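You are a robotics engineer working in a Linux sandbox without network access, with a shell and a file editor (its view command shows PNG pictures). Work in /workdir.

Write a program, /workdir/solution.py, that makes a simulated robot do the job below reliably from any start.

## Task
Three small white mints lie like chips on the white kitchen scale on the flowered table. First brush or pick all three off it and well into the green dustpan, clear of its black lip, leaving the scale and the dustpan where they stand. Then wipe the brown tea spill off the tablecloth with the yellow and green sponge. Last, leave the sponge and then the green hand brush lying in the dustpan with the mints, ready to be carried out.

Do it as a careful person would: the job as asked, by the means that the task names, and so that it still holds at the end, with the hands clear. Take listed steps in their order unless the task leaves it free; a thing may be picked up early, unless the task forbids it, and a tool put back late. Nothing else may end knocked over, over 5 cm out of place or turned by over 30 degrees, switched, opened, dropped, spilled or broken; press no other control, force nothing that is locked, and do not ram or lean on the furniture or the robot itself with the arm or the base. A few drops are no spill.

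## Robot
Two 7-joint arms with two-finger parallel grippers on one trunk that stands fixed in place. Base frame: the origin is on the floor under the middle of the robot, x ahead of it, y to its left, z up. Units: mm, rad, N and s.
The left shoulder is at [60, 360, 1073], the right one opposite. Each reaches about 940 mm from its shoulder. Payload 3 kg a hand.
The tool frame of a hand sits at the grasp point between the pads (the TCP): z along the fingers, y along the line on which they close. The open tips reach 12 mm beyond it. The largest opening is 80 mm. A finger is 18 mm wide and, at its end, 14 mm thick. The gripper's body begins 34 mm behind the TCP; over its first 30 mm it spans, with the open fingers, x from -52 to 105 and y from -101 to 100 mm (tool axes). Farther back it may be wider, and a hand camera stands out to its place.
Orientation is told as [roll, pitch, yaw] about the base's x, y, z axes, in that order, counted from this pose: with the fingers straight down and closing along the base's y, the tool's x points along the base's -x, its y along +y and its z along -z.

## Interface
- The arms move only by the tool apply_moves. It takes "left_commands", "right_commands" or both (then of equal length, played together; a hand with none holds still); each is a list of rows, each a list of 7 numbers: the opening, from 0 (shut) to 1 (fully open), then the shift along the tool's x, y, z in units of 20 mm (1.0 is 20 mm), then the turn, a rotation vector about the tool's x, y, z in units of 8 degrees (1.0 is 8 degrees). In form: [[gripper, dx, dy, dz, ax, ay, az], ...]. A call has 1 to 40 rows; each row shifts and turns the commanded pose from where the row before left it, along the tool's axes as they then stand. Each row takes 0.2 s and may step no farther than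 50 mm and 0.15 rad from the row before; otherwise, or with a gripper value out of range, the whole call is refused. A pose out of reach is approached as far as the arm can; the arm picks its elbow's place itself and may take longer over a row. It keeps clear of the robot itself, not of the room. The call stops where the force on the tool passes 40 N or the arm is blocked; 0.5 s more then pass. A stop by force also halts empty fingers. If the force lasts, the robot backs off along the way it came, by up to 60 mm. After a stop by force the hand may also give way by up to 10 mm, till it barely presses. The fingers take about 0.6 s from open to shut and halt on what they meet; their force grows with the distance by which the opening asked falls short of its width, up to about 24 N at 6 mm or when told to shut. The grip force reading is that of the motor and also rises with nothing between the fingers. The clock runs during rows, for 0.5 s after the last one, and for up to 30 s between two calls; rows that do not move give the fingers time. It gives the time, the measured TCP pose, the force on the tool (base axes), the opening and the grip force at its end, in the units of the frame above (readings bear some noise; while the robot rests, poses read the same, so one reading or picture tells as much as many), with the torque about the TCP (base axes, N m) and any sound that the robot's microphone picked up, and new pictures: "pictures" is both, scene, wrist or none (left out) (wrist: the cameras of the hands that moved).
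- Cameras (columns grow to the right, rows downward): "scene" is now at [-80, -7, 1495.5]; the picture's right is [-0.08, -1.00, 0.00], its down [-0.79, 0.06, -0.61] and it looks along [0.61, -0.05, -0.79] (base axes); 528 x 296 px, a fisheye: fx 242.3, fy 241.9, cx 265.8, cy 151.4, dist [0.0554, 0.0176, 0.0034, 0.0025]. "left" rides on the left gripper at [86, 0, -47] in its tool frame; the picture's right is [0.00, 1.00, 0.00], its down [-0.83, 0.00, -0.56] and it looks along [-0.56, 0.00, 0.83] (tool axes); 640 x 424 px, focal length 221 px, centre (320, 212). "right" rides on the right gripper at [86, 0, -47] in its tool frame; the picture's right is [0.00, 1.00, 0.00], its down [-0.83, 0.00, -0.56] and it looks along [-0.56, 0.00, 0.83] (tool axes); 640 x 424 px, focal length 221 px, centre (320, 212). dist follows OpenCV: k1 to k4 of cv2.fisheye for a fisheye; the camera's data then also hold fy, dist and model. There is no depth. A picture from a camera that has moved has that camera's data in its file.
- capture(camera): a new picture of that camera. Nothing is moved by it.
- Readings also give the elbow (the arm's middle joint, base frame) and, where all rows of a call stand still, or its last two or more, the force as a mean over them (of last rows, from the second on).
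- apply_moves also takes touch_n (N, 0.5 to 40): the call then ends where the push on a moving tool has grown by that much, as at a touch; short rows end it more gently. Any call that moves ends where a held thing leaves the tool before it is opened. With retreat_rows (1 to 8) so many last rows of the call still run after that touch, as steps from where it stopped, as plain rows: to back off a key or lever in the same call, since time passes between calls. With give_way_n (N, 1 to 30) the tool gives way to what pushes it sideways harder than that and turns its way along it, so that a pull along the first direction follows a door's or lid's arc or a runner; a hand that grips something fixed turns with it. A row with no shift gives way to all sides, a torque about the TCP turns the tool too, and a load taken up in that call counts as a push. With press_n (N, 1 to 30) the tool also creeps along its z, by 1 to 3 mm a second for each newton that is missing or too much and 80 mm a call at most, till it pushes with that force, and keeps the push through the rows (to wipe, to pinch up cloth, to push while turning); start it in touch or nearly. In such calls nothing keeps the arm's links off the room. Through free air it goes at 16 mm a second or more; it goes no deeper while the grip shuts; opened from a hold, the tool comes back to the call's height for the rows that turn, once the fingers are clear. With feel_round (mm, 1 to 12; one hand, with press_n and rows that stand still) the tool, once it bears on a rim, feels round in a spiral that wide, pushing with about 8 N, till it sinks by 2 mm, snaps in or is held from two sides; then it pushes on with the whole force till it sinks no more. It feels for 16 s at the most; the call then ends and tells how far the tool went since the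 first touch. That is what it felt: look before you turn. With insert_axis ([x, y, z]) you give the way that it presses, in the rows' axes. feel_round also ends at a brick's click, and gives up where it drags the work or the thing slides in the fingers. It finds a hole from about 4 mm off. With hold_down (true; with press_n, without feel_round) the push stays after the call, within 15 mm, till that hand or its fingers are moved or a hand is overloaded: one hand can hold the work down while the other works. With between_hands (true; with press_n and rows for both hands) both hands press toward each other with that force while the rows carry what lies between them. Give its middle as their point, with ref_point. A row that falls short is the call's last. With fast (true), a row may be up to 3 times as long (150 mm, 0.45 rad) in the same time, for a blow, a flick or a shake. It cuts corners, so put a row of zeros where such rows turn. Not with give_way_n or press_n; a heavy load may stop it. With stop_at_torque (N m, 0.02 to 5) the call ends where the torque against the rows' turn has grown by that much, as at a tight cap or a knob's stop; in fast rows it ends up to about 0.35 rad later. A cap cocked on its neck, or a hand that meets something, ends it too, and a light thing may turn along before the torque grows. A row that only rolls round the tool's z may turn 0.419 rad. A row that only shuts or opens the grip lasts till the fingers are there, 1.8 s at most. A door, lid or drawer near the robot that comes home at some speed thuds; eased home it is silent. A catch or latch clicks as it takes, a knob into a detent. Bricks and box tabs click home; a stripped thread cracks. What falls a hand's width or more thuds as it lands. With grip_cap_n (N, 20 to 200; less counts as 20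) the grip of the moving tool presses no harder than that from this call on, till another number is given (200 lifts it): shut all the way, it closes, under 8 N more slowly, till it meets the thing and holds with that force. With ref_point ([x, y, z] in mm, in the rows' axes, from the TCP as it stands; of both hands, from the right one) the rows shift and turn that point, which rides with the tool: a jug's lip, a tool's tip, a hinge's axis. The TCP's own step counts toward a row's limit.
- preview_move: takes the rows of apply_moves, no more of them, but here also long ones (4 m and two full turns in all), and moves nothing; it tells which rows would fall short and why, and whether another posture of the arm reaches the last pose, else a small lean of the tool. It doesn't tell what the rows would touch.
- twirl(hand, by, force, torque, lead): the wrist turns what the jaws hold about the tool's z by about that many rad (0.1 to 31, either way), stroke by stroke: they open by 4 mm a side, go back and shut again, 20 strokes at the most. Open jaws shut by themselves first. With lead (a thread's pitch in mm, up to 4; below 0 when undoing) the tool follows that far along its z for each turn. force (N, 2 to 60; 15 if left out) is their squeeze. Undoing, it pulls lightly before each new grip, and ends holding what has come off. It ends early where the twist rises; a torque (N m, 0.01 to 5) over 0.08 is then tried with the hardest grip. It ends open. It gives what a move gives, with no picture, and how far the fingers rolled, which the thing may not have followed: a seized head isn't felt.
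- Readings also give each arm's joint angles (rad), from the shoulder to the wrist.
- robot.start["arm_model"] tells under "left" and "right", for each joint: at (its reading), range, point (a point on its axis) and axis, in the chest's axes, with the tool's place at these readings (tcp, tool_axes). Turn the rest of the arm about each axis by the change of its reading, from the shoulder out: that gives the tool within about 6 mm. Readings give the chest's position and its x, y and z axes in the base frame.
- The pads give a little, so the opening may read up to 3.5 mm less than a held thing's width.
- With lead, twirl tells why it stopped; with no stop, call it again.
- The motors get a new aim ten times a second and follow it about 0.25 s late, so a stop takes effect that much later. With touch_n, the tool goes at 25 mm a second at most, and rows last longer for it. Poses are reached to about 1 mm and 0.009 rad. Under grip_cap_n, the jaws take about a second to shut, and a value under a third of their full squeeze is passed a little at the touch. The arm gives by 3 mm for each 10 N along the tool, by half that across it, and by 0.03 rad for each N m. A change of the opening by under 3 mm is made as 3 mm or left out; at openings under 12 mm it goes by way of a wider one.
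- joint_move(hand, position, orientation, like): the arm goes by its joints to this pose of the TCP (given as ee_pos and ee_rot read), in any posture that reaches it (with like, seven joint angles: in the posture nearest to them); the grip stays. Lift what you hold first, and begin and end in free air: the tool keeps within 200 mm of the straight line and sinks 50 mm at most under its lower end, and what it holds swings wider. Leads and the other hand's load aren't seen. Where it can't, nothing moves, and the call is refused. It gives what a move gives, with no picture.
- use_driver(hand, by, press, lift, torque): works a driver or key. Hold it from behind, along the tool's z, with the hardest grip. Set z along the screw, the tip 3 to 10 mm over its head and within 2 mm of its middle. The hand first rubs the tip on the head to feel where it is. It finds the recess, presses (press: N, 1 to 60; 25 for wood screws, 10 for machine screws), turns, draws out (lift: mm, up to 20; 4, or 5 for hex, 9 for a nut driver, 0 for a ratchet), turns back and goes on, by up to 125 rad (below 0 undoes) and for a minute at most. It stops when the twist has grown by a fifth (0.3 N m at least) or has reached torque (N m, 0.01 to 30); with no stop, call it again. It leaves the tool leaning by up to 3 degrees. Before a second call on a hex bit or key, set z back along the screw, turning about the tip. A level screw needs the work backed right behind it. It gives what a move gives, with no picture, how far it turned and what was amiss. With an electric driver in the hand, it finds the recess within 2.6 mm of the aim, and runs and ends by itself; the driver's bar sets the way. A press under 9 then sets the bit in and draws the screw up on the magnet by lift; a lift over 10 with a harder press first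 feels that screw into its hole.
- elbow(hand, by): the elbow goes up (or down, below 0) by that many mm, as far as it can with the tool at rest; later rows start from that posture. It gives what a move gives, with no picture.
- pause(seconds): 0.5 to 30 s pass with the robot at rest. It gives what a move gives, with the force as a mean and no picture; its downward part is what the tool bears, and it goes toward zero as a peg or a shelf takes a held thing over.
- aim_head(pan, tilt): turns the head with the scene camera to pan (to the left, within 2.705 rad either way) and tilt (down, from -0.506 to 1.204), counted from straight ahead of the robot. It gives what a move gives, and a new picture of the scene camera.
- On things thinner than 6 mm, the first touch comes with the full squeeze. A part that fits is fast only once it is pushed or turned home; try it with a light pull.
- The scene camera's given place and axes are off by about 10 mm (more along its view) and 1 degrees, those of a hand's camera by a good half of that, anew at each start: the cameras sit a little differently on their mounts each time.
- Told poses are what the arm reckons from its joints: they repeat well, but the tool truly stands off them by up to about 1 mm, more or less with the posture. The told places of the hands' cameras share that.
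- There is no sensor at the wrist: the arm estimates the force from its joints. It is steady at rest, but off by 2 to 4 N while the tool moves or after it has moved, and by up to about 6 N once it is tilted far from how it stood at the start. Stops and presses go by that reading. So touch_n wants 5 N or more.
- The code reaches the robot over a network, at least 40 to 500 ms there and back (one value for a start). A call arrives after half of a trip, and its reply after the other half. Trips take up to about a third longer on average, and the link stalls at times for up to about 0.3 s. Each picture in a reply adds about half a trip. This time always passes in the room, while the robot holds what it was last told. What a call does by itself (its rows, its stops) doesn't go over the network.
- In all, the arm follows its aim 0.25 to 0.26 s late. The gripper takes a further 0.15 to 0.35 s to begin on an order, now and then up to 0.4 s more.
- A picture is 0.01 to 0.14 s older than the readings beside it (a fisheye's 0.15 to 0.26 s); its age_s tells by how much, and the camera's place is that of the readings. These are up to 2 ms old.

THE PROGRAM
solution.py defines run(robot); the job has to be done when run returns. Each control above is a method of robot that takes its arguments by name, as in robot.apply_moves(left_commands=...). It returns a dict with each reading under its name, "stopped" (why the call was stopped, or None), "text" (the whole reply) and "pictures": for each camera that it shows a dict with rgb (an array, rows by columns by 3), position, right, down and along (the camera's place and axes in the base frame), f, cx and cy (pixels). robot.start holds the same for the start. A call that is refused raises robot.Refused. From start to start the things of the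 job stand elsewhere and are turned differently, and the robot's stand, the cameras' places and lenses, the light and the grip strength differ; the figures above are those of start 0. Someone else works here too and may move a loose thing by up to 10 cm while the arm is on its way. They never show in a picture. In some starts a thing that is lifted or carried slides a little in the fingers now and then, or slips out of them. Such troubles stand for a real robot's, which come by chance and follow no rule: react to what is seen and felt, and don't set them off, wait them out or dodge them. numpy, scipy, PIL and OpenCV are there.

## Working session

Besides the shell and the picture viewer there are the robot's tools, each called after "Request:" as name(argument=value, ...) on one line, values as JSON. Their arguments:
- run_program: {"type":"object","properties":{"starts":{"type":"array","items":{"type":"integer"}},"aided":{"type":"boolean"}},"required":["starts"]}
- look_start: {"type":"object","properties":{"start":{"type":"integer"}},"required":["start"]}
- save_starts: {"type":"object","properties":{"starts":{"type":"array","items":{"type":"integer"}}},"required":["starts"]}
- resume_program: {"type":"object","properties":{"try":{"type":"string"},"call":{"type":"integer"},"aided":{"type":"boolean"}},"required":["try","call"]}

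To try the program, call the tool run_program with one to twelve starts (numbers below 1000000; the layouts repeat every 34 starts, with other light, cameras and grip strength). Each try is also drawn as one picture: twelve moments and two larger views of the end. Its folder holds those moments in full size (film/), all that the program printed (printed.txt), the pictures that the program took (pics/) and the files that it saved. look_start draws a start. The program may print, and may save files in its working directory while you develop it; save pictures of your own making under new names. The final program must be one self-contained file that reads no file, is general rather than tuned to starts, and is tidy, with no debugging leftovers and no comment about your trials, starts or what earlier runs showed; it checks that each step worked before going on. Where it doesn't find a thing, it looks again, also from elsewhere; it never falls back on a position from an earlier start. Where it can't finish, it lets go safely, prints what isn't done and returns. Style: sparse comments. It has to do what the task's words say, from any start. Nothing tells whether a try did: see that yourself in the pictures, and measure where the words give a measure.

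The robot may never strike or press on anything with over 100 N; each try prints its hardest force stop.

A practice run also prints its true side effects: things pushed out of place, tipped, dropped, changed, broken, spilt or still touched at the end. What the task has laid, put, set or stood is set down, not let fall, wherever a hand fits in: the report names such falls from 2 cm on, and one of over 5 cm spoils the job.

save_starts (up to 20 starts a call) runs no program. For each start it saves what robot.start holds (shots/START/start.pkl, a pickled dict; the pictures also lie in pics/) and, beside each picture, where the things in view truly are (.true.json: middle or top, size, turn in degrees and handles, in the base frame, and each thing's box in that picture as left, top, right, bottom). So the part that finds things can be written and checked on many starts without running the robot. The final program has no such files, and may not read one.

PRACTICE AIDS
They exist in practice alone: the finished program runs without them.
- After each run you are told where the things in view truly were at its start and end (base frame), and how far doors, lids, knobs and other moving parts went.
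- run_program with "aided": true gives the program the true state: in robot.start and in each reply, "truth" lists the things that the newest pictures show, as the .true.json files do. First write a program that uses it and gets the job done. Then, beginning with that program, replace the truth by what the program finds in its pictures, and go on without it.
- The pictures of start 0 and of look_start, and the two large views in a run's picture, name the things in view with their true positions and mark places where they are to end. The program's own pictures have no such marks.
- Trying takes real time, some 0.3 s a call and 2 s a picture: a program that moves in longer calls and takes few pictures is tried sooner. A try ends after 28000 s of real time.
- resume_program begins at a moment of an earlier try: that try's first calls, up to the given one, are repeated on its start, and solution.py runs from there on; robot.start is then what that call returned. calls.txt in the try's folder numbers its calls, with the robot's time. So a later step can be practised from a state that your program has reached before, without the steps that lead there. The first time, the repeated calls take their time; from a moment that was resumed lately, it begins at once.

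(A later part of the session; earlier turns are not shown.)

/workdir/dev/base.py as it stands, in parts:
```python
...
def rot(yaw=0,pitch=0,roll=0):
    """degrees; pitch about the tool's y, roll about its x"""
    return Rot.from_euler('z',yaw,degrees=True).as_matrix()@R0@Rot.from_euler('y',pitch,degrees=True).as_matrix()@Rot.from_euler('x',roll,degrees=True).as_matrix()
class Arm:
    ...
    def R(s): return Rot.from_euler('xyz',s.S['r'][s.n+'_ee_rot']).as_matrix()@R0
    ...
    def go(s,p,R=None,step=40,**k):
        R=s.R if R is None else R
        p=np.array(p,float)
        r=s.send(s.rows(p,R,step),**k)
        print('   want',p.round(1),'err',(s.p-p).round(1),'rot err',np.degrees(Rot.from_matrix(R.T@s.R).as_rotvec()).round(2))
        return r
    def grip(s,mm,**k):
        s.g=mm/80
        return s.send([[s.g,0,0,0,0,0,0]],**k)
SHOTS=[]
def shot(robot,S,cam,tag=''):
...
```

Request:
run_program(starts=[0], aided=true)

```text
start 0: the program ran to its end; ended at 98 s after 75 calls; force stops 0; side effects: sponge is still touched; picture: runs/004_start0/film.png
truly, at the start (base frame, mm): mint middle [644.0, -202.0, 771.0], turned 49.0 degrees; dustpan middle [600.0, 142.0, 782.0], turned 90.0 degrees; mint middle [654.0, -320.0, 771.0], turned -12.0 degrees; mint middle [530.0, -259.0, 771.0], turned -151.0 degrees; sponge middle [520.0, -80.0, 766.0]; hand brush middle [800.0, 10.0, 789.0], turned 90.0 degrees; kitchen scale middle [620.0, -260.0, 759.0], turned 90.0 degrees; kitchen scale tare button middle [706.0, -205.0, 769.0], slid to -0.0 (shut 0.0, open 2.0)
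truly, at the end (base frame, mm): mint middle [519.0, 150.0, 756.0], turned 50.0 degrees; dustpan middle [599.0, 142.0, 782.0], turned 90.0 degrees; mint middle [546.0, 147.0, 756.0], turned -13.0 degrees; mint middle [520.0, 181.0, 757.0], turned -150.0 degrees; sponge middle [644.0, -86.0, 883.0]; hand brush middle [800.0, 10.0, 789.0], turned 90.0 degrees; kitchen scale tare button middle [706.0, -205.0, 769.0], slid to -0.0 (shut 0.0, open 2.0); kitchen scale middle [620.0, -260.0, 759.0], turned 90.0 degrees; single paper bucket middle [903.0, -241.0, 824.0], turned 101.0 degrees; marker pen middle [850.0, 190.0, 759.0], turned 102.0 degrees; long loose string middle [978.0, 28.0, 760.0]; long loose string middle [1005.0, 26.0, 765.0]; tied handle middle [822.0, 415.0, 836.0]; long loose string middle [976.0, 106.0, 766.0]; finished bucket middle [820.0, 415.0, 825.0], turned 160.0 degrees; long loose string middle [987.0, 124.0, 762.0]
truly, parts that move: kitchen scale tare button slides from 0 (shut) to 2 (open) mm: -0 at the start, -0 to -0 on the way, -0 at the end
50.0, 828.0]}
       {'name': 'kitchen scale', 'centre': [620.0, -260.0, 759.0], 'yaw': 90.0, 'tilt': 0, 'foot_top_z': [750.0, 768.0]}
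right t 93.7 real 5.5 p [709.9, -83.7, 769.2] rot [0.0, 0.002, -0.001] F [-6.5, 3.1, 7.5] gap 42.2 gf 7.2 stop None
   want [715.  -85.  769.2] err [-5.1  1.3  0. ] rot err [ 0.11  0.69 -0.11]
right t 95.8 real 7.9 p [649.5, -86.0, 769.6] rot [0.002, -0.009, -0.003] F [4.5, 1.4, 6.4] gap 42.2 gf 6.9 stop None
   want [645.  -85.  769.2] err [ 4.5 -1.   0.4] rot err [-0.11 -0.63  0.11]
shot 19 right  real 1.4
       {'name': 'mint', 'centre': [519.0, 150.0, 756.0], 'yaw': 50.0, 'tilt': 0, 'foot_top_z': [753.0, 760.0]}
       {'name': 'dustpan', 'centre': [599.0, 142.0, 782.0], 'yaw': 90.0, 'tilt': 0, 'foot_top_z': [750.0, 814.0]}
       {'name': 'mint', 'centre': [546.0, 147.0, 756.0], 'yaw': -13.0, 'tilt': 0, 'foot_top_z': [753.0, 759.0]}
       {'name': 'mint', 'centre': [520.0, 181.0, 757.0], 'yaw': -150.0, 'tilt': 0, 'foot_top_z': [754.0, 760.0]}
       {'name': 'sponge', 'centre': [653.0, -86.0, 766.0], 'corners': [[610.0, -55.0, 778.0], [610.0, -117.0, 778.0], [697.0, -116.0, 755.0], [698.0, -56.0, 755.0]], 'top_z': 785.0}
       {'name': 'hand brush', 'centre': [800.0, 10.0, 789.0], 'yaw': 90.0, 'tilt': 0, 'foot_top_z': [750.0, 828.0]}
       {'name': 'kitchen scale', 'centre': [620.0, -260.0, 759.0], 'yaw': 90.0, 'tilt': 0, 'foot_top_z': [750.0, 768.0]}
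right t 97.6 real 5.1 p [643.0, -86.1, 894.7] rot [-0.002, 0.0, -0.002] F [0.9, 2.7, -1.7] gap 41.4 gf 6.1 stop None
   want [645. -85. 900.] err [-2.  -1.1 -5.3] rot err [ 0.23  0.52 -0.06]
shot 20 right  real 1.2
       {'name': 'mint', 'centre': [519.0, 150.0, 756.0], 'yaw': 50.0, 'tilt': 0, 'foot_top_z': [753.0, 760.0]}
       {'name': 'dustpan', 'centre': [599.0, 142.0, 782.0], 'yaw': 90.0, 'tilt': 0, 'foot_top_z': [750.0, 814.0]}
       {'name': 'mint', 'centre': [546.0, 147.0, 756.0], 'yaw': -13.0, 'tilt': 0, 'foot_top_z': [753.0, 759.0]}
       {'name': 'mint', 'centre': [520.0, 181.0, 757.0], 'yaw': -150.0, 'tilt': 0, 'foot_top_z': [754.0, 760.0]}
       {'name': 'sponge', 'centre': [644.0, -86.0, 883.0], 'corners': [[601.0, -54.0, 871.0], [600.0, -117.0, 870.0], [687.0, -118.0, 870.0], [687.0, -55.0, 869.0]], 'top_z': 900.0}
       {'name': 'hand brush', 'centre': [800.0, 10.0, 789.0], 'yaw': 90.0, 'tilt': 0, 'foot_top_z': [750.0, 828.0]}
       {'name': 'kitchen scale', 'centre': [620.0, -260.0, 759.0], 'yaw': 90.0, 'tilt': 0, 'foot_top_z': [750.0, 768.0]}
```

```bash
cd /workdir; d=$(ls -d runs/* | tail -1); grep -v "want\|'dustpan'\|'kitchen scale'\|'hand brush'" $d/printed.txt | cut -c1-250
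```

```text
left t 3.0 real 2.4 p [481.0, 398.9, 1050.0] rot [0.0, 0.0, 0.002] F [0.7, 0.8, -0.2] gap 80.2 gf 0.0 stop None
right t 6.3 real 2.0 p [644.2, -202.7, 829.8] rot [0.007, -0.003, 1.572] F [-0.1, 1.3, -0.5] gap 36.1 gf 0.2 stop None
right t 7.4 real 0.9 p [644.5, -201.4, 791.2] rot [0.002, -0.003, 1.569] F [1.0, 2.4, 0.4] gap 36.1 gf 0.0 stop None
right t 8.5 real 0.7 p [644.2, -202.2, 781.4] rot [0.002, -0.003, 1.569] F [-0.8, 2.3, 1.2] gap 36.1 gf 0.0 stop None
capture keys ['stopped', 'text', 'taken', 'truth', 'pictures'] taken
shot 0 right  real 0.6
       {'name': 'mint', 'centre': [644.0, -202.0, 771.0], 'yaw': 49.0, 'tilt': 0, 'foot_top_z': [768.0, 774.0]}
       {'name': 'mint', 'centre': [654.0, -320.0, 771.0], 'yaw': -12.0, 'tilt': 0, 'foot_top_z': [768.0, 774.0]}
       {'name': 'mint', 'centre': [530.0, -259.0, 771.0], 'yaw': -151.0, 'tilt': 0, 'foot_top_z': [768.0, 774.0]}
       {'name': 'sponge', 'centre': [520.0, -80.0, 766.0], 'corners': [[490.0, -35.0, 753.0], [490.0, -125.0, 753.0], [550.0, -125.0, 753.0], [550.0, -35.0, 779.0]], 'top_z': 782.0}
right t 10.1 real 1.6 p [644.1, -202.4, 781.5] rot [0.002, -0.003, 1.569] F [-0.8, 2.3, 1.3] gap 10.6 gf 23.9 stop None
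right t 11.0 real 1.2 p [643.5, -201.7, 799.0] rot [0.002, -0.002, 1.569] F [-0.8, -0.8, -0.3] gap 10.6 gf 23.7 stop None
shot 1 right  real 0.8
       {'name': 'mint', 'centre': [643.0, -201.0, 789.0], 'yaw': 50.0, 'tilt': 0, 'foot_top_z': [786.0, 792.0]}
       {'name': 'mint', 'centre': [654.0, -320.0, 771.0], 'yaw': -12.0, 'tilt': 0, 'foot_top_z': [768.0, 774.0]}
       {'name': 'mint', 'centre': [530.0, -259.0, 771.0], 'yaw': -151.0, 'tilt': 0, 'foot_top_z': [768.0, 774.0]}
       {'name': 'sponge', 'centre': [520.0, -80.0, 766.0], 'corners': [[490.0, -35.0, 753.0], [490.0, -125.0, 753.0], [550.0, -125.0, 753.0], [550.0, -35.0, 779.0]], 'top_z': 782.0}
right t 12.4 real 1.6 p [643.6, -202.1, 840.4] rot [0.002, -0.002, 1.569] F [-0.8, 1.4, -1.2] gap 10.6 gf 24.0 stop None
right t 15.1 real 3.6 p [521.0, 149.5, 839.9] rot [0.0, -0.002, 1.568] F [0.8, -0.6, -0.2] gap 10.6 gf 24.7 stop None
right t 16.2 real 1.4 p [519.5, 150.6, 774.6] rot [0.0, -0.003, 1.569] F [-0.1, 2.2, 0.3] gap 10.6 gf 24.0 stop None
right t 17.1 real 1.2 p [519.6, 149.9, 769.8] rot [0.0, -0.004, 1.567] F [1.0, 2.5, -0.4] gap 10.6 gf 24.3 stop None
shot 2 right  real 0.7
       {'name': 'mint', 'centre': [519.0, 151.0, 759.0], 'yaw': 50.0, 'tilt': 0, 'foot_top_z': [756.0, 762.0]}
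       {'name': 'mint', 'centre': [654.0, -320.0, 771.0], 'yaw': -12.0, 'tilt': 0, 'foot_top_z': [768.0, 774.0]}
       {'name': 'mint', 'centre': [530.0, -259.0, 771.0], 'yaw': -151.0, 'tilt': 0, 'foot_top_z': [768.0, 774.0]}
       {'name': 'sponge', 'centre': [520.0, -80.0, 766.0], 'corners': [[490.0, -35.0, 753.0], [490.0, -125.0, 753.0], [550.0, -125.0, 753.0], [550.0, -35.0, 779.0]], 'top_z': 782.0}
right t 18.8 real 1.5 p [519.4, 149.9, 769.4] rot [0.002, -0.003, 1.569] F [0.8, 2.2, -0.3] gap 25.5 gf 0.1 stop None
right t 20.1 real 1.4 p [519.4, 149.9, 850.2] rot [0.001, -0.004, 1.567] F [-1.9, 1.1, -1.0] gap 25.5 gf 0.0 stop None
shot 3 right  real 0.7
       {'name': 'mint', 'centre': [519.0, 151.0, 756.0], 'yaw': 50.0, 'tilt': 0, 'foot_top_z': [753.0, 760.0]}
       {'name': 'mint', 'centre': [654.0, -320.0, 771.0], 'yaw': -12.0, 'tilt': 0, 'foot_top_z': [768.0, 774.0]}
       {'name': 'mint', 'centre': [530.0, -259.0, 771.0], 'yaw': -151.0, 'tilt': 0, 'foot_top_z': [768.0, 774.0]}
       {'name': 'sponge', 'centre': [520.0, -80.0, 766.0], 'corners': [[490.0, -35.0, 753.0], [490.0, -125.0, 753.0], [550.0, -125.0, 753.0], [550.0, -35.0, 779.0]], 'top_z': 782.0}
right t 24.4 real 3.1 p [656.6, -317.8, 832.5] rot [0.002, 0.007, 1.574] F [-1.2, 1.0, 1.0] gap 35.7 gf 0.0 stop None
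right t 26.3 real 1.4 p [654.0, -320.8, 789.8] rot [0.002, 0.007, 1.574] F [0.6, 1.5, 0.5] gap 35.7 gf 0.0 stop None
right t 27.4 real 0.6 p [654.1, -319.7, 782.4] rot [0.002, 0.007, 1.574] F [-0.2, 0.4, 1.2] gap 35.7 gf 0.0 stop None
shot 4 right  real 0.6
       {'name': 'mint', 'centre': [519.0, 151.0, 756.0], 'yaw': 50.0, 'tilt': 0, 'foot_top_z': [753.0, 760.0]}
       {'name': 'mint', 'centre': [654.0, -320.0, 771.0], 'yaw': -12.0, 'tilt': 0, 'foot_top_z': [768.0, 774.0]}
       {'name': 'mint', 'centre': [530.0, -259.0, 771.0], 'yaw': -151.0, 'tilt': 0, 'foot_top_z': [768.0, 774.0]}
       {'name': 'sponge', 'centre': [520.0, -80.0, 766.0], 'corners': [[490.0, -35.0, 753.0], [490.0, -125.0, 753.0], [550.0, -125.0, 753.0], [550.0, -35.0, 779.0]], 'top_z': 782.0}
right t 29.0 real 1.0 p [654.0, -319.8, 782.3] rot [0.002, 0.007, 1.574] F [-0.2, 0.5, 1.3] gap 9.9 gf 23.7 stop None
right t 29.9 real 1.1 p [653.4, -320.6, 798.8] rot [0.003, 0.007, 1.574] F [0.5, 2.1, -1.1] gap 9.9 gf 23.9 stop None
shot 5 right  real 0.9
       {'name': 'mint', 'centre': [519.0, 151.0, 756.0], 'yaw': 50.0, 'tilt': 0, 'foot_top_z': [753.0, 760.0]}
       {'name': 'mint', 'centre': [654.0, -320.0, 788.0], 'yaw': -13.0, 'tilt': 0, 'foot_top_z': [785.0, 791.0]}
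       {'name': 'mint', 'centre': [530.0, -259.0, 771.0], 'yaw': -151.0, 'tilt': 0, 'foot_top_z': [768.0, 774.0]}
       {'name': 'sponge', 'centre': [520.0, -80.0, 766.0], 'corners': [[490.0, -35.0, 753.0], [490.0, -125.0, 753.0], [550.0, -125.0, 753.0], [550.0, -35.0, 779.0]], 'top_z': 782.0}
right t 31.2 real 1.8 p [654.1, -319.8, 841.3] rot [0.002, 0.007, 1.574] F [-0.6, 1.1, 0.8] gap 9.9 gf 24.0 stop None
right t 34.5 real 4.7 p [544.7, 150.3, 839.4] rot [0.002, 0.009, 1.572] F [-0.4, 2.5, -0.4] gap 9.9 gf 24.5 stop None
right t 35.8 real 1.5 p [544.3, 150.2, 775.0] rot [0.002, 0.007, 1.575] F [-0.3, 1.8, 0.3] gap 9.9 gf 24.3 stop None
right t 36.7 real 1.1 p [545.7, 150.0, 776.3] rot [0.002, 0.007, 1.575] F [-0.9, 1.6, 0.5] gap 9.9 gf 23.8 stop None
shot 6 right  real 0.7
       {'name': 'mint', 'centre': [519.0, 151.0, 756.0], 'yaw': 50.0, 'tilt': 0, 'foot_top_z': [753.0, 760.0]}
       {'name': 'mint', 'centre': [545.0, 150.0, 765.0], 'yaw': -13.0, 'tilt': 0, 'foot_top_z': [762.0, 768.0]}
       {'name': 'mint', 'centre': [530.0, -259.0, 771.0], 'yaw': -151.0, 'tilt': 0, 'foot_top_z': [768.0, 774.0]}
       {'name': 'sponge', 'centre': [520.0, -80.0, 766.0], 'corners': [[490.0, -35.0, 753.0], [490.0, -125.0, 753.0], [550.0, -125.0, 753.0], [550.0, -35.0, 779.0]], 'top_z': 782.0}
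right t 38.3 real 1.9 p [545.7, 150.0, 776.3] rot [0.002, 0.007, 1.575] F [-1.0, 1.6, 0.5] gap 25.8 gf 0.2 stop None
right t 39.4 real 1.2 p [544.1, 149.4, 849.0] rot [0.003, 0.007, 1.575] F [0.5, 0.9, 1.1] gap 25.8 gf 0.1 stop None
shot 7 right  real 0.6
       {'name': 'mint', 'centre': [519.0, 151.0, 756.0], 'yaw': 50.0, 'tilt': 0, 'foot_top_z': [753.0, 760.0]}
       {'name': 'mint', 'centre': [547.0, 147.0, 756.0], 'yaw': -13.0, 'tilt': 0, 'foot_top_z': [753.0, 759.0]}
       {'name': 'mint', 'centre': [530.0, -259.0, 771.0], 'yaw': -151.0, 'tilt': 0, 'foot_top_z': [768.0, 774.0]}
       {'name': 'sponge', 'centre': [520.0, -80.0, 766.0], 'corners': [[490.0, -35.0, 753.0], [490.0, -125.0, 753.0], [550.0, -125.0, 753.0], [550.0, -35.0, 779.0]], 'top_z': 782.0}
right t 43.4 real 2.8 p [531.3, -257.4, 829.5] rot [-0.005, -0.007, 1.567] F [1.0, 1.1, -0.8] gap 35.7 gf 0.1 stop None
right t 44.5 real 1.0 p [529.4, -259.5, 789.5] rot [-0.005, -0.007, 1.567] F [-1.2, 0.9, 1.3] gap 35.7 gf 0.1 stop None
right t 46.2 real 1.1 p [530.2, -260.0, 781.4] rot [-0.005, -0.007, 1.567] F [-0.6, 0.0, 1.2] gap 35.7 gf 0.1 stop None
shot 8 right  real 0.5
       {'name': 'mint', 'centre': [519.0, 151.0, 756.0], 'yaw': 50.0, 'tilt': 0, 'foot_top_z': [753.0, 760.0]}
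       {'name': 'mint', 'centre': [547.0, 147.0, 756.0], 'yaw': -13.0, 'tilt': 0, 'foot_top_z': [753.0, 759.0]}
       {'name': 'mint', 'centre': [530.0, -259.0, 771.0], 'yaw': -151.0, 'tilt': 0, 'foot_top_z': [768.0, 774.0]}
       {'name': 'sponge', 'centre': [520.0, -80.0, 766.0], 'corners': [[490.0, -35.0, 753.0], [490.0, -125.0, 753.0], [550.0, -125.0, 753.0], [550.0, -35.0, 779.0]], 'top_z': 782.0}
right t 48.0 real 1.2 p [530.2, -259.9, 781.4] rot [-0.005, -0.007, 1.567] F [-0.7, -0.1, 1.3] gap 10.3 gf 23.5 stop None
right t 48.9 real 0.8 p [529.5, -258.7, 800.4] rot [-0.005, -0.007, 1.567] F [-0.7, 0.0, -0.1] gap 10.3 gf 23.6 stop None
shot 9 right  real 0.7
       {'name': 'mint', 'centre': [519.0, 151.0, 756.0], 'yaw': 50.0, 'tilt': 0, 'foot_top_z': [753.0, 760.0]}
       {'name': 'mint', 'centre': [547.0, 147.0, 756.0], 'yaw': -13.0, 'tilt': 0, 'foot_top_z': [753.0, 759.0]}
       {'name': 'mint', 'centre': [530.0, -258.0, 790.0], 'yaw': -151.0, 'tilt': 0, 'foot_top_z': [787.0, 793.0]}
       {'name': 'sponge', 'centre': [520.0, -80.0, 766.0], 'corners': [[490.0, -35.0, 753.0], [490.0, -125.0, 753.0], [550.0, -125.0, 753.0], [550.0, -35.0, 779.0]], 'top_z': 782.0}
right t 50.1 real 0.9 p [530.8, -258.8, 839.4] rot [-0.003, -0.007, 1.569] F [-1.0, 1.1, -0.8] gap 10.3 gf 23.9 stop None
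right t 53.8 real 4.4 p [519.0, 179.4, 839.4] rot [-0.003, -0.002, 1.574] F [0.1, 1.6, 1.0] gap 10.3 gf 24.2 stop None
right t 55.1 real 1.6 p [519.8, 180.2, 775.2] rot [-0.003, -0.002, 1.574] F [-0.2, 0.8, 0.4] gap 10.3 gf 23.8 stop None
right t 56.2 real 1.5 p [520.3, 180.4, 767.0] rot [-0.005, -0.003, 1.574] F [-0.5, -0.2, 4.6] gap 10.3 gf 24.4 stop None
shot 10 right  real 0.7
       {'name': 'mint', 'centre': [519.0, 151.0, 756.0], 'yaw': 50.0, 'tilt': 0, 'foot_top_z': [753.0, 760.0]}
       {'name': 'mint', 'centre': [547.0, 147.0, 756.0], 'yaw': -13.0, 'tilt': 0, 'foot_top_z': [753.0, 759.0]}
       {'name': 'mint', 'centre': [520.0, 181.0, 757.0], 'yaw': -150.0, 'tilt': 1, 'foot_top_z': [754.0, 760.0]}
       {'name': 'sponge', 'centre': [520.0, -80.0, 766.0], 'corners': [[490.0, -35.0, 753.0], [490.0, -125.0, 753.0], [550.0, -125.0, 753.0], [550.0, -35.0, 779.0]], 'top_z': 782.0}
right t 57.8 real 2.3 p [520.5, 179.9, 766.3] rot [-0.005, -0.005, 1.574] F [-0.2, 1.3, 4.2] gap 25.8 gf 0.1 stop None
right t 59.8 real 2.1 p [519.7, 181.3, 848.9] rot [-0.005, -0.004, 1.574] F [0.1, 0.3, -0.4] gap 26.2 gf 0.0 stop None
shot 11 right  real 0.7
       {'name': 'mint', 'centre': [519.0, 150.0, 756.0], 'yaw': 50.0, 'tilt': 0, 'foot_top_z': [753.0, 760.0]}
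       {'name': 'mint', 'centre': [546.0, 147.0, 756.0], 'yaw': -13.0, 'tilt': 0, 'foot_top_z': [753.0, 759.0]}
       {'name': 'mint', 'centre': [520.0, 181.0, 757.0], 'yaw': -150.0, 'tilt': 0, 'foot_top_z': [754.0, 760.0]}
       {'name': 'sponge', 'centre': [520.0, -80.0, 766.0], 'corners': [[490.0, -35.0, 753.0], [490.0, -125.0, 753.0], [550.0, -125.0, 753.0], [550.0, -35.0, 779.0]], 'top_z': 782.0}
right t 62.4 real 2.1 p [518.2, -79.7, 849.1] rot [-0.002, -0.002, 1.571] F [-1.1, 1.4, 2.4] gap 80.2 gf 0.0 stop None
right t 63.5 real 1.8 p [520.3, -81.1, 776.3] rot [-0.002, 0.0, 1.571] F [0.8, 1.6, 0.9] gap 80.2 gf 0.0 stop None
shot 12 right  real 1.1
       {'name': 'mint', 'centre': [519.0, 150.0, 756.0], 'yaw': 50.0, 'tilt': 0, 'foot_top_z': [753.0, 760.0]}
       {'name': 'mint', 'centre': [546.0, 147.0, 756.0], 'yaw': -13.0, 'tilt': 0, 'foot_top_z': [753.0, 759.0]}
       {'name': 'mint', 'centre': [520.0, 181.0, 757.0], 'yaw': -150.0, 'tilt': 0, 'foot_top_z': [754.0, 760.0]}
       {'name': 'sponge', 'centre': [520.0, -80.0, 766.0], 'corners': [[490.0, -35.0, 753.0], [490.0, -125.0, 753.0], [550.0, -125.0, 753.0], [550.0, -35.0, 779.0]], 'top_z': 782.0}
right t 65.1 real 2.2 p [520.2, -81.0, 776.6] rot [-0.002, 0.0, 1.571] F [0.8, 1.5, 0.8] gap 60.8 gf 1.8 stop None
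right t 67.3 real 7.3 p [520.2, -80.9, 776.8] rot [-0.002, 0.0, 1.571] F [0.5, 1.3, 1.2] gap 54.3 gf 3.4 stop stopped in row 1 (right hand): the held thing left the tool; the commanded pose is now the measured one
right t 68.3 real 3.6 p [520.3, -80.7, 777.4] rot [-0.002, 0.0, 1.571] F [0.5, 1.4, 1.5] gap 49.4 gf 4.4 stop stopped in row 1 (right hand): the held thing left the tool; the commanded pose is now the measured one
right t 69.7 real 6.7 p [520.4, -80.5, 778.0] rot [-0.002, 0.0, 1.571] F [0.6, 1.5, 2.3] gap 38.4 gf 7.1 stop stopped in row 1 (right hand): the held thing left the tool; the commanded pose is now the measured one
right t 71.3 real 4.9 p [520.4, -80.8, 778.6] rot [-0.002, 0.0, 1.571] F [1.5, 1.4, 0.9] gap 41.8 gf 5.3 stop stopped in row 1 (right hand): the held thing left the tool; the commanded pose is now the measured one
shot 13 right  real 1.0
       {'name': 'mint', 'centre': [519.0, 150.0, 756.0], 'yaw': 50.0, 'tilt': 0, 'foot_top_z': [753.0, 760.0]}
       {'name': 'mint', 'centre': [546.0, 147.0, 756.0], 'yaw': -13.0, 'tilt': 0, 'foot_top_z': [753.0, 759.0]}
       {'name': 'mint', 'centre': [520.0, 181.0, 757.0], 'yaw': -150.0, 'tilt': 0, 'foot_top_z': [754.0, 760.0]}
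       {'name': 'sponge', 'centre': [520.0, -80.0, 767.0], 'corners': [[489.0, -36.0, 754.0], [489.0, -123.0, 754.0], [551.0, -123.0, 754.0], [551.0, -36.0, 754.0]], 'top_z': 783.0}
right t 72.7 real 3.1 p [519.5, -80.8, 849.7] rot [-0.002, 0.002, 1.571] F [0.6, 2.8, 0.6] gap 41.4 gf 6.5 stop None
shot 14 right  real 1.4
       {'name': 'mint', 'centre': [519.0, 150.0, 756.0], 'yaw': 50.0, 'tilt': 0, 'foot_top_z': [753.0, 760.0]}
       {'name': 'mint', 'centre': [546.0, 147.0, 756.0], 'yaw': -13.0, 'tilt': 0, 'foot_top_z': [753.0, 759.0]}
       {'name': 'mint', 'centre': [520.0, 181.0, 757.0], 'yaw': -150.0, 'tilt': 0, 'foot_top_z': [754.0, 760.0]}
       {'name': 'sponge', 'centre': [519.0, -80.0, 837.0], 'corners': [[488.0, -36.0, 824.0], [488.0, -123.0, 825.0], [551.0, -123.0, 825.0], [551.0, -36.0, 824.0]], 'top_z': 855.0}
right t 76.3 real 12.8 p [660.5, -88.9, 850.0] rot [-0.002, 0.0, 0.003] F [-1.5, 1.4, 0.8] gap 41.4 gf 5.6 stop None
right t 77.7 real 5.0 p [715.4, -84.8, 791.2] rot [-0.002, 0.002, 0.005] F [-0.7, 1.6, -0.2] gap 41.4 gf 6.1 stop None
right t 79.4 real 5.2 p [716.0, -84.5, 777.0] rot [0.0, -0.002, -0.004] F [-0.5, 0.8, 2.8] gap 41.8 gf 6.3 stop stopped in row 1 (right hand): the force on the tool changed by as much as was asked; the commanded pose now lies on the row's line, as fa
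shot 15 right  real 1.5
       {'name': 'mint', 'centre': [519.0, 150.0, 756.0], 'yaw': 50.0, 'tilt': 0, 'foot_top_z': [753.0, 760.0]}
       {'name': 'mint', 'centre': [546.0, 147.0, 756.0], 'yaw': -13.0, 'tilt': 0, 'foot_top_z': [753.0, 759.0]}
       {'name': 'mint', 'centre': [520.0, 181.0, 757.0], 'yaw': -150.0, 'tilt': 0, 'foot_top_z': [754.0, 760.0]}
       {'name': 'sponge', 'centre': [717.0, -84.0, 767.0], 'corners': [[674.0, -53.0, 754.0], [673.0, -115.0, 754.0], [760.0, -116.0, 754.0], [761.0, -54.0, 754.0]], 'top_z': 782.0}
right t 82.0 real 9.5 p [643.7, -85.8, 776.4] rot [-0.002, -0.002, -0.004] F [2.0, 1.6, 2.7] gap 41.8 gf 6.2 stop None
shot 16 right  real 1.8
       {'name': 'mint', 'centre': [519.0, 150.0, 756.0], 'yaw': 50.0, 'tilt': 0, 'foot_top_z': [753.0, 760.0]}
       {'name': 'mint', 'centre': [546.0, 147.0, 756.0], 'yaw': -13.0, 'tilt': 0, 'foot_top_z': [753.0, 759.0]}
       {'name': 'mint', 'centre': [520.0, 181.0, 757.0], 'yaw': -150.0, 'tilt': 0, 'foot_top_z': [754.0, 760.0]}
       {'name': 'sponge', 'centre': [645.0, -86.0, 767.0], 'corners': [[602.0, -55.0, 769.0], [602.0, -116.0, 779.0], [689.0, -117.0, 755.0], [690.0, -55.0, 754.0]], 'top_z': 783.0}
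right t 83.8 real 5.0 p [644.7, -85.7, 899.5] rot [-0.002, 0.0, -0.004] F [0.5, -0.5, -1.0] gap 41.4 gf 6.2 stop None
shot 17 right  real 1.1
       {'name': 'mint', 'centre': [519.0, 150.0, 756.0], 'yaw': 50.0, 'tilt': 0, 'foot_top_z': [753.0, 760.0]}
       {'name': 'mint', 'centre': [546.0, 147.0, 756.0], 'yaw': -13.0, 'tilt': 0, 'foot_top_z': [753.0, 759.0]}
       {'name': 'mint', 'centre': [520.0, 181.0, 757.0], 'yaw': -150.0, 'tilt': 0, 'foot_top_z': [754.0, 760.0]}
       {'name': 'sponge', 'centre': [646.0, -86.0, 887.0], 'corners': [[603.0, -54.0, 874.0], [602.0, -117.0, 874.0], [688.0, -117.0, 874.0], [689.0, -55.0, 874.0]], 'top_z': 905.0}
right t 85.3 real 2.7 p [646.6, -85.0, 790.4] rot [0.0, -0.002, -0.004] F [-0.1, 1.7, 0.9] gap 41.4 gf 6.2 stop None
right t 87.1 real 5.3 p [645.6, -84.0, 775.9] rot [0.0, -0.002, -0.004] F [-0.3, 2.5, 1.6] gap 41.8 gf 7.2 stop stopped in row 1 (right hand): the force on the tool changed by as much as was asked; the commanded pose now lies on the row's line, as fa
right t 89.2 real 5.6 p [713.1, -84.1, 771.2] rot [0.0, 0.002, -0.002] F [-3.2, 1.1, 4.6] gap 42.2 gf 6.8 stop None
right t 91.3 real 6.2 p [649.6, -85.7, 769.2] rot [0.002, -0.01, -0.003] F [6.3, 1.2, 9.7] gap 42.2 gf 6.9 stop None
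shot 18 right  real 1.1
       {'name': 'mint', 'centre': [519.0, 150.0, 756.0], 'yaw': 50.0, 'tilt': 0, 'foot_top_z': [753.0, 760.0]}
       {'name': 'mint', 'centre': [546.0, 147.0, 756.0], 'yaw': -13.0, 'tilt': 0, 'foot_top_z': [753.0, 759.0]}
       {'name': 'mint', 'centre': [520.0, 181.0, 757.0], 'yaw': -150.0, 'tilt': 0, 'foot_top_z': [754.0, 760.0]}
       {'name': 'sponge', 'centre': [653.0, -86.0, 766.0], 'corners': [[611.0, -54.0, 778.0], [610.0, -116.0, 778.0], [698.0, -116.0, 756.0], [698.0, -56.0, 755.0]], 'top_z': 785.0}
right t 93.7 real 5.5 p [709.9, -83.7, 769.2] rot [0.0, 0.002, -0.001] F [-6.5, 3.1, 7.5] gap 42.2 gf 7.2 stop None
right t 95.8 real 7.9 p [649.5, -86.0, 769.6] rot [0.002, -0.009, -0.003] F [4.5, 1.4, 6.4] gap 42.2 gf 6.9 stop None
shot 19 right  real 1.4
       {'name': 'mint', 'centre': [519.0, 150.0, 756.0], 'yaw': 50.0, 'tilt': 0, 'foot_top_z': [753.0, 760.0]}
       {'name': 'mint', 'centre': [546.0, 147.0, 756.0], 'yaw': -13.0, 'tilt': 0, 'foot_top_z': [753.0, 759.0]}
       {'name': 'mint', 'centre': [520.0, 181.0, 757.0], 'yaw': -150.0, 'tilt': 0, 'foot_top_z': [754.0, 760.0]}
       {'name': 'sponge', 'centre': [653.0, -86.0, 766.0], 'corners': [[610.0, -55.0, 778.0], [610.0, -117.0, 778.0], [697.0, -116.0, 755.0], [698.0, -56.0, 755.0]], 'top_z': 785.0}
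right t 97.6 real 5.1 p [643.0, -86.1, 894.7] rot [-0.002, 0.0, -0.002] F [0.9, 2.7, -1.7] gap 41.4 gf 6.1 stop None
shot 20 right  real 1.2
       {'name': 'mint', 'centre': [519.0, 150.0, 756.0], 'yaw': 50.0, 'tilt': 0, 'foot_top_z': [753.0, 760.0]}
       {'name': 'mint', 'centre': [546.0, 147.0, 756.0], 'yaw': -13.0, 'tilt': 0, 'foot_top_z': [753.0, 759.0]}
       {'name': 'mint', 'centre': [520.0, 181.0, 757.0], 'yaw': -150.0, 'tilt': 0, 'foot_top_z': [754.0, 760.0]}
       {'name': 'sponge', 'centre': [644.0, -86.0, 883.0], 'corners': [[601.0, -54.0, 871.0], [600.0, -117.0, 870.0], [687.0, -118.0, 870.0], [687.0, -55.0, 869.0]], 'top_z': 900.0}
```

```bash
cd /workdir; cat > dev/shotm.py <<'E'
import pickle,sys,cv2,numpy as np
S=pickle.load(open(sys.argv[1]+'/shots.pkl','rb'))
ims=[]
for i in sys.argv[3:]:
    im=S[int(i)]['pic']['rgb'][...,::-1].copy(); cv2.putText(im,i+' '+S[int(i)]['tag'],(3,14),0,.5,(0,255,255)); ims.append(im)
c=int(sys.argv[2])
while len(ims)%c: ims.append(ims[0]*0)
cv2.imwrite('dev/m.png',np.vstack([np.hstack(ims[i:i+c]) for i in range(0,len(ims),c)]))
E
python3 dev/shotm.py runs/004_start0 3 0 1 11 12 13 14 16 17 20
```

```text
(no output)
```

View /workdir/dev/m.png

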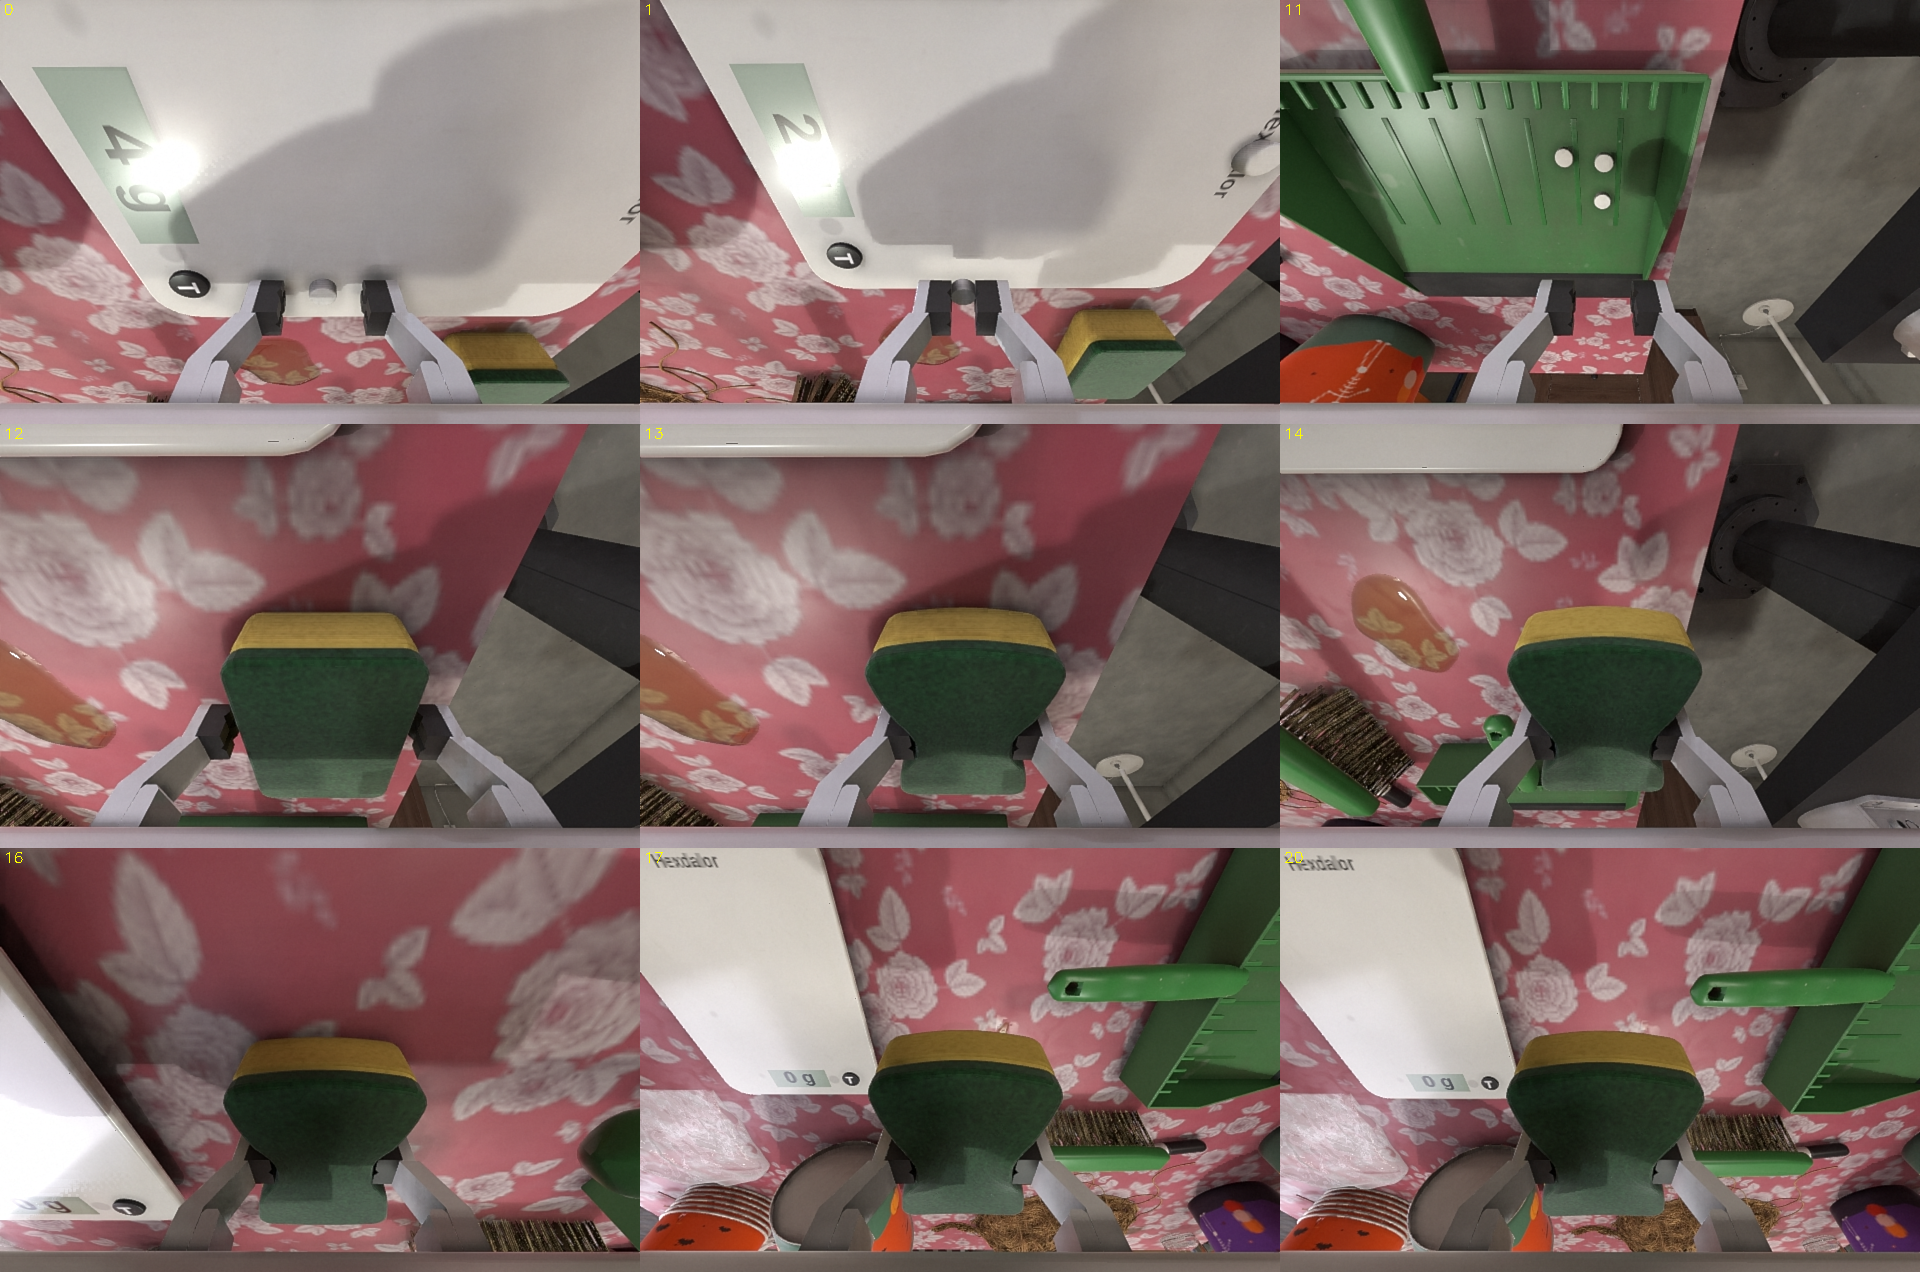

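```bash
cd /workdir; tail -14 runs/004_start0/calls.txt | tr '\n' ';'; sed -i "s/^        print('   want'.*$//; s/^    print('shot',len(SHOTS).*$//; s/^    if not SHOTS: print.*$//" dev/base.py; cat > dev/e3.py <<'E'
def tr(robot,S,cam,names=('sponge',)):
    r=shot(robot,S,cam)
    for t in r['truth']:
        if t['name'] in names: print('      ',len(SHOTS)-1,{k:v for k,v in t.items() if k not in('size','handles')})
def run(robot):
    S={'r':robot.start}
    L=Arm(robot,'left',S);R=Arm(robot,'right',S)
    R.g=40/80
    R.go([740,-70,900],rot(0)); tr(robot,S,'right')
    R.go([660,-60,830],rot(0)); R.go([660,-50,790]); R.go([660,-50,773],step=10)
    R.go([715,-50,773],step=10);R.go([660,-50,773],step=10)
    R.go([660,-50,850]);R.go([740,-70,900],rot(0)); tr(robot,S,'right')
    R.go([560,-100,900],rot(90)); R.go([610,165,870],rot(60)); R.go([610,165,790]); R.go([610,165,779],step=5); tr(robot,S,'right')
    R.grip(76); R.go([610,165,900]); tr(robot,S,'right',('sponge','mint','dustpan'))
    R.go([500,-300,1000],rot(0))
    L.go([700,150,950],rot(-90,-10)); L.g=60/80
    L.go([800,45,880],rot(-90,12)); tr(robot,S,'left',('hand brush',))
    L.go([800,45,803]); tr(robot,S,'left',('hand brush',))
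    L.grip(0); L.go([800,45,820],step=10); tr(robot,S,'left',('hand brush',))
    L.go([800,45,880]); tr(robot,S,'left',('hand brush',))
    L.go([660,245,880],rot(0,12)); tr(robot,S,'left',('hand brush',))
    L.go([700,150,880],rot(-90,12)); L.go([800,45,880]);L.go([800,45,815]); L.go([800,45,795],touch_n=5); tr(robot,S,'left',('hand brush',))
    L.grip(60); L.go([800,45,900]); tr(robot,S,'left',('hand brush',))
E
cat dev/base.py dev/e3.py > solution.py
```

```text
62 82.0 s apply_moves;63 82.2 s capture;64 83.8 s apply_moves;65 83.9 s capture;66 85.3 s apply_moves;67 87.1 s apply_moves;68 89.2 s apply_moves;69 91.3 s apply_moves;70 91.5 s capture;71 93.7 s apply_moves;72 95.8 s apply_moves;73 96.0 s capture;74 97.6 s apply_moves;75 97.8 s capture;
```

```bash
cd /workdir; sed -i 's/rot(-90,12)/rot(-90,-10)/g; s/rot(0,12)/rot(0,-10)/' dev/e3.py; cat dev/base.py dev/e3.py > solution.py
```

```text
(no output)
```

Request:
resume_program(try="004_start0", call=74, aided=true)

```text
start 0: the program ran to its end; ended at 154 s after 39 calls; force stops 0; side effects: none; picture: runs/005_start0/film.png
truly, at the start (base frame, mm): mint middle [644.0, -202.0, 771.0], turned 49.0 degrees; dustpan middle [600.0, 142.0, 782.0], turned 90.0 degrees; mint middle [654.0, -320.0, 771.0], turned -12.0 degrees; mint middle [530.0, -259.0, 771.0], turned -151.0 degrees; sponge middle [520.0, -80.0, 766.0]; hand brush middle [800.0, 10.0, 789.0], turned 90.0 degrees; kitchen scale middle [620.0, -260.0, 759.0], turned 90.0 degrees; kitchen scale tare button middle [706.0, -205.0, 769.0], slid to -0.0 (shut 0.0, open 2.0)
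truly, at the end (base frame, mm): dustpan middle [599.0, 142.0, 782.0], turned 90.0 degrees; sponge middle [610.0, 166.0, 770.0]; hand brush middle [801.0, 9.0, 789.0], turned 90.0 degrees; marker pen middle [850.0, 190.0, 759.0], turned 102.0 degrees; long loose string middle [978.0, 28.0, 760.0]; long loose string middle [976.0, 106.0, 766.0]; long loose string middle [1005.0, 26.0, 765.0]; long loose string middle [987.0, 124.0, 762.0]; kitchen scale middle [620.0, -260.0, 759.0], turned 90.0 degrees; kitchen scale tare button middle [706.0, -205.0, 769.0], slid to -0.0 (shut 0.0, open 2.0); single paper bucket middle [903.0, -241.0, 824.0], turned 101.0 degrees; long loose string middle [991.0, 240.0, 759.0]; long loose string middle [1059.0, 252.0, 764.0]; bundle string middle [1136.0, -34.0, 777.0]; bundle string middle [1139.0, -31.0, 779.0]; long loose string middle [1148.0, 114.0, 803.0]
truly, parts that move: kitchen scale tare button slides from 0 (shut) to 2 (open) mm: -0 at the start, -0 to -0 on the way, -0 at the end
.3 p [699.3, 150.4, 949.9] rot [0.0, -0.171, -1.569] F [1.1, 1.3, 0.4] gap 80.2 gf 0.0 stop None
left t 132.7 real 1.4 p [799.6, 44.8, 880.6] rot [0.0, -0.175, -1.571] F [0.6, 1.1, 1.6] gap 60.0 gf 0.0 stop None
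       4 {'name': 'hand brush', 'centre': [800.0, 10.0, 789.0], 'yaw': 90.0, 'tilt': 0, 'foot_top_z': [750.0, 828.0]}
left t 134.2 real 1.1 p [799.6, 45.7, 802.3] rot [0.002, -0.176, -1.571] F [0.1, 1.3, -0.1] gap 60.0 gf 0.1 stop None
       5 {'name': 'hand brush', 'centre': [800.0, 10.0, 789.0], 'yaw': 90.0, 'tilt': 0, 'foot_top_z': [750.0, 828.0]}
left t 136.0 real 2.1 p [799.6, 45.7, 802.5] rot [0.002, -0.176, -1.571] F [0.5, 1.7, 0.1] gap 36.1 gf 23.9 stop None
left t 137.1 real 1.9 p [800.3, 44.1, 820.0] rot [0.002, -0.176, -1.571] F [1.1, 0.7, -3.3] gap 36.1 gf 23.9 stop None
       6 {'name': 'hand brush', 'centre': [800.0, 8.0, 806.0], 'yaw': 90.0, 'tilt': 0, 'foot_top_z': [768.0, 845.0]}
left t 138.7 real 2.0 p [799.9, 45.7, 879.7] rot [0.0, -0.176, -1.571] F [1.2, -0.1, -2.4] gap 36.1 gf 23.6 stop None
       7 {'name': 'hand brush', 'centre': [800.0, 10.0, 866.0], 'yaw': 90.0, 'tilt': 0, 'foot_top_z': [828.0, 905.0]}
left t 142.4 real 5.0 p [661.0, 245.1, 880.2] rot [-0.002, -0.171, 0.002] F [0.8, 0.9, -2.9] gap 36.1 gf 23.5 stop None
       8 {'name': 'hand brush', 'centre': [696.0, 244.0, 866.0], 'yaw': 180.0, 'tilt': 0, 'foot_top_z': [826.0, 906.0]}
left t 146.1 real 4.2 p [699.1, 149.8, 880.2] rot [0.007, -0.175, -1.567] F [1.9, 1.2, -2.6] gap 36.1 gf 24.2 stop None
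left t 147.6 real 2.4 p [799.5, 43.5, 879.0] rot [0.005, -0.173, -1.578] F [0.8, 0.8, -2.3] gap 36.1 gf 24.0 stop None
left t 148.8 real 2.2 p [799.6, 45.5, 815.2] rot [0.007, -0.175, -1.576] F [0.7, 0.0, -4.0] gap 36.1 gf 23.6 stop None
left t 150.4 real 2.6 p [800.7, 45.6, 802.5] rot [0.007, -0.174, -1.578] F [1.1, -0.2, -1.6] gap 36.1 gf 23.3 stop stopped in row 1 (left hand): the force on the tool changed by as much as was asked; the commanded pose now lies on the row's line, as far along as the tool got
       9 {'name': 'hand brush', 'centre': [800.0, 9.0, 789.0], 'yaw': 90.0, 'tilt': 0, 'foot_top_z': [750.0, 828.0]}
left t 151.8 real 1.4 p [799.9, 45.2, 802.8] rot [0.007, -0.174, -1.578] F [1.6, -0.1, 0.5] gap 60.0 gf 0.1 stop None
left t 153.2 real 1.2 p [800.3, 45.2, 900.0] rot [0.007, -0.173, -1.578] F [1.3, 1.6, 0.1] gap 60.0 gf 0.1 stop None
       10 {'name': 'hand brush', 'centre': [801.0, 9.0, 789.0], 'yaw': 90.0, 'tilt': 0, 'foot_top_z': [750.0, 828.0]}
```

```bash
cd /workdir; head -30 runs/005_start0/printed.txt | cut -c1-210 | grep -v "^$" | tail -24; python3 dev/shotm.py runs/005_start0 3 0 1 2 3 4 5 7 8 10
```

```text
right t 106.7 real 8.9 p [662.3, -51.0, 773.7] rot [0.009, -0.007, 0.005] F [1.3, 1.1, 3.4] gap 41.8 gf 6.5 stop None
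right t 107.9 real 7.4 p [657.5, -50.1, 847.6] rot [0.006, -0.007, 0.006] F [-0.9, 1.4, 0.8] gap 41.4 gf 5.8 stop None
right t 109.2 real 6.9 p [741.1, -69.9, 899.3] rot [0.005, 0.005, -0.002] F [-1.1, 3.1, 0.6] gap 41.4 gf 5.9 stop None
       1 {'name': 'sponge', 'centre': [742.0, -70.0, 886.0], 'corners': [[699.0, -38.0, 875.0], [698.0, -101.0, 874.0], [785.0, -101.0, 873.0], [785.0, -39.0, 873.0]], 'top_z': 904.0}
right t 113.0 real 13.2 p [559.8, -100.7, 900.2] rot [0.0, 0.007, 1.573] F [1.1, 0.9, 0.0] gap 41.4 gf 6.1 stop None
right t 115.9 real 15.3 p [610.7, 164.6, 870.5] rot [0.0, 0.002, 1.044] F [-1.6, 0.5, -1.5] gap 41.4 gf 5.9 stop None
right t 117.9 real 5.3 p [609.5, 166.2, 790.2] rot [0.0, 0.0, 1.044] F [-0.4, 1.0, 1.2] gap 41.4 gf 5.8 stop None
right t 119.2 real 6.6 p [609.3, 165.2, 779.9] rot [0.0, 0.0, 1.046] F [-0.6, 2.5, 4.2] gap 41.8 gf 6.7 stop None
       2 {'name': 'sponge', 'centre': [610.0, 166.0, 770.0], 'corners': [[561.0, 144.0, 757.0], [614.0, 113.0, 757.0], [658.0, 189.0, 758.0], [605.0, 220.0, 758.0]], 'top_z': 786.0}
right t 120.8 real 7.7 p [609.2, 165.3, 778.5] rot [0.0, 0.0, 1.044] F [0.2, 1.9, 1.2] gap 75.6 gf 0.0 stop None
right t 122.3 real 3.7 p [610.0, 164.6, 900.3] rot [0.0, 0.0, 1.044] F [-0.3, 2.3, -3.1] gap 75.6 gf 0.0 stop None
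       3 {'name': 'mint', 'centre': [519.0, 150.0, 756.0], 'yaw': 50.0, 'tilt': 0, 'foot_top_z': [753.0, 760.0]}
       3 {'name': 'dustpan', 'centre': [599.0, 142.0, 782.0], 'yaw': 90.0, 'tilt': 0, 'foot_top_z': [750.0, 814.0]}
       3 {'name': 'mint', 'centre': [546.0, 147.0, 756.0], 'yaw': -13.0, 'tilt': 0, 'foot_top_z': [753.0, 759.0]}
       3 {'name': 'mint', 'centre': [520.0, 181.0, 757.0], 'yaw': -150.0, 'tilt': 0, 'foot_top_z': [754.0, 760.0]}
       3 {'name': 'sponge', 'centre': [610.0, 166.0, 770.0], 'corners': [[561.0, 142.0, 782.0], [613.0, 112.0, 782.0], [658.0, 190.0, 757.0], [606.0, 220.0, 757.0]], 'top_z': 786.0}
right t 126.7 real 2.7 p [501.4, -299.8, 999.1] rot [0.005, -0.004, 0.007] F [-1.4, 2.9, -0.8] gap 75.6 gf 0.0 stop None
left t 131.0 real 3.3 p [699.3, 150.4, 949.9] rot [0.0, -0.171, -1.569] F [1.1, 1.3, 0.4] gap 80.2 gf 0.0 stop None
left t 132.7 real 1.4 p [799.6, 44.8, 880.6] rot [0.0, -0.175, -1.571] F [0.6, 1.1, 1.6] gap 60.0 gf 0.0 stop None
       4 {'name': 'hand brush', 'centre': [800.0, 10.0, 789.0], 'yaw': 90.0, 'tilt': 0, 'foot_top_z': [750.0, 828.0]}
left t 134.2 real 1.1 p [799.6, 45.7, 802.3] rot [0.002, -0.176, -1.571] F [0.1, 1.3, -0.1] gap 60.0 gf 0.1 stop None
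       5 {'name': 'hand brush', 'centre': [800.0, 10.0, 789.0], 'yaw': 90.0, 'tilt': 0, 'foot_top_z': [750.0, 828.0]}
left t 136.0 real 2.1 p [799.6, 45.7, 802.5] rot [0.002, -0.176, -1.571] F [0.5, 1.7, 0.1] gap 36.1 gf 23.9 stop None
left t 137.1 real 1.9 p [800.3, 44.1, 820.0] rot [0.002, -0.176, -1.571] F [1.1, 0.7, -3.3] gap 36.1 gf 23.9 stop None
```

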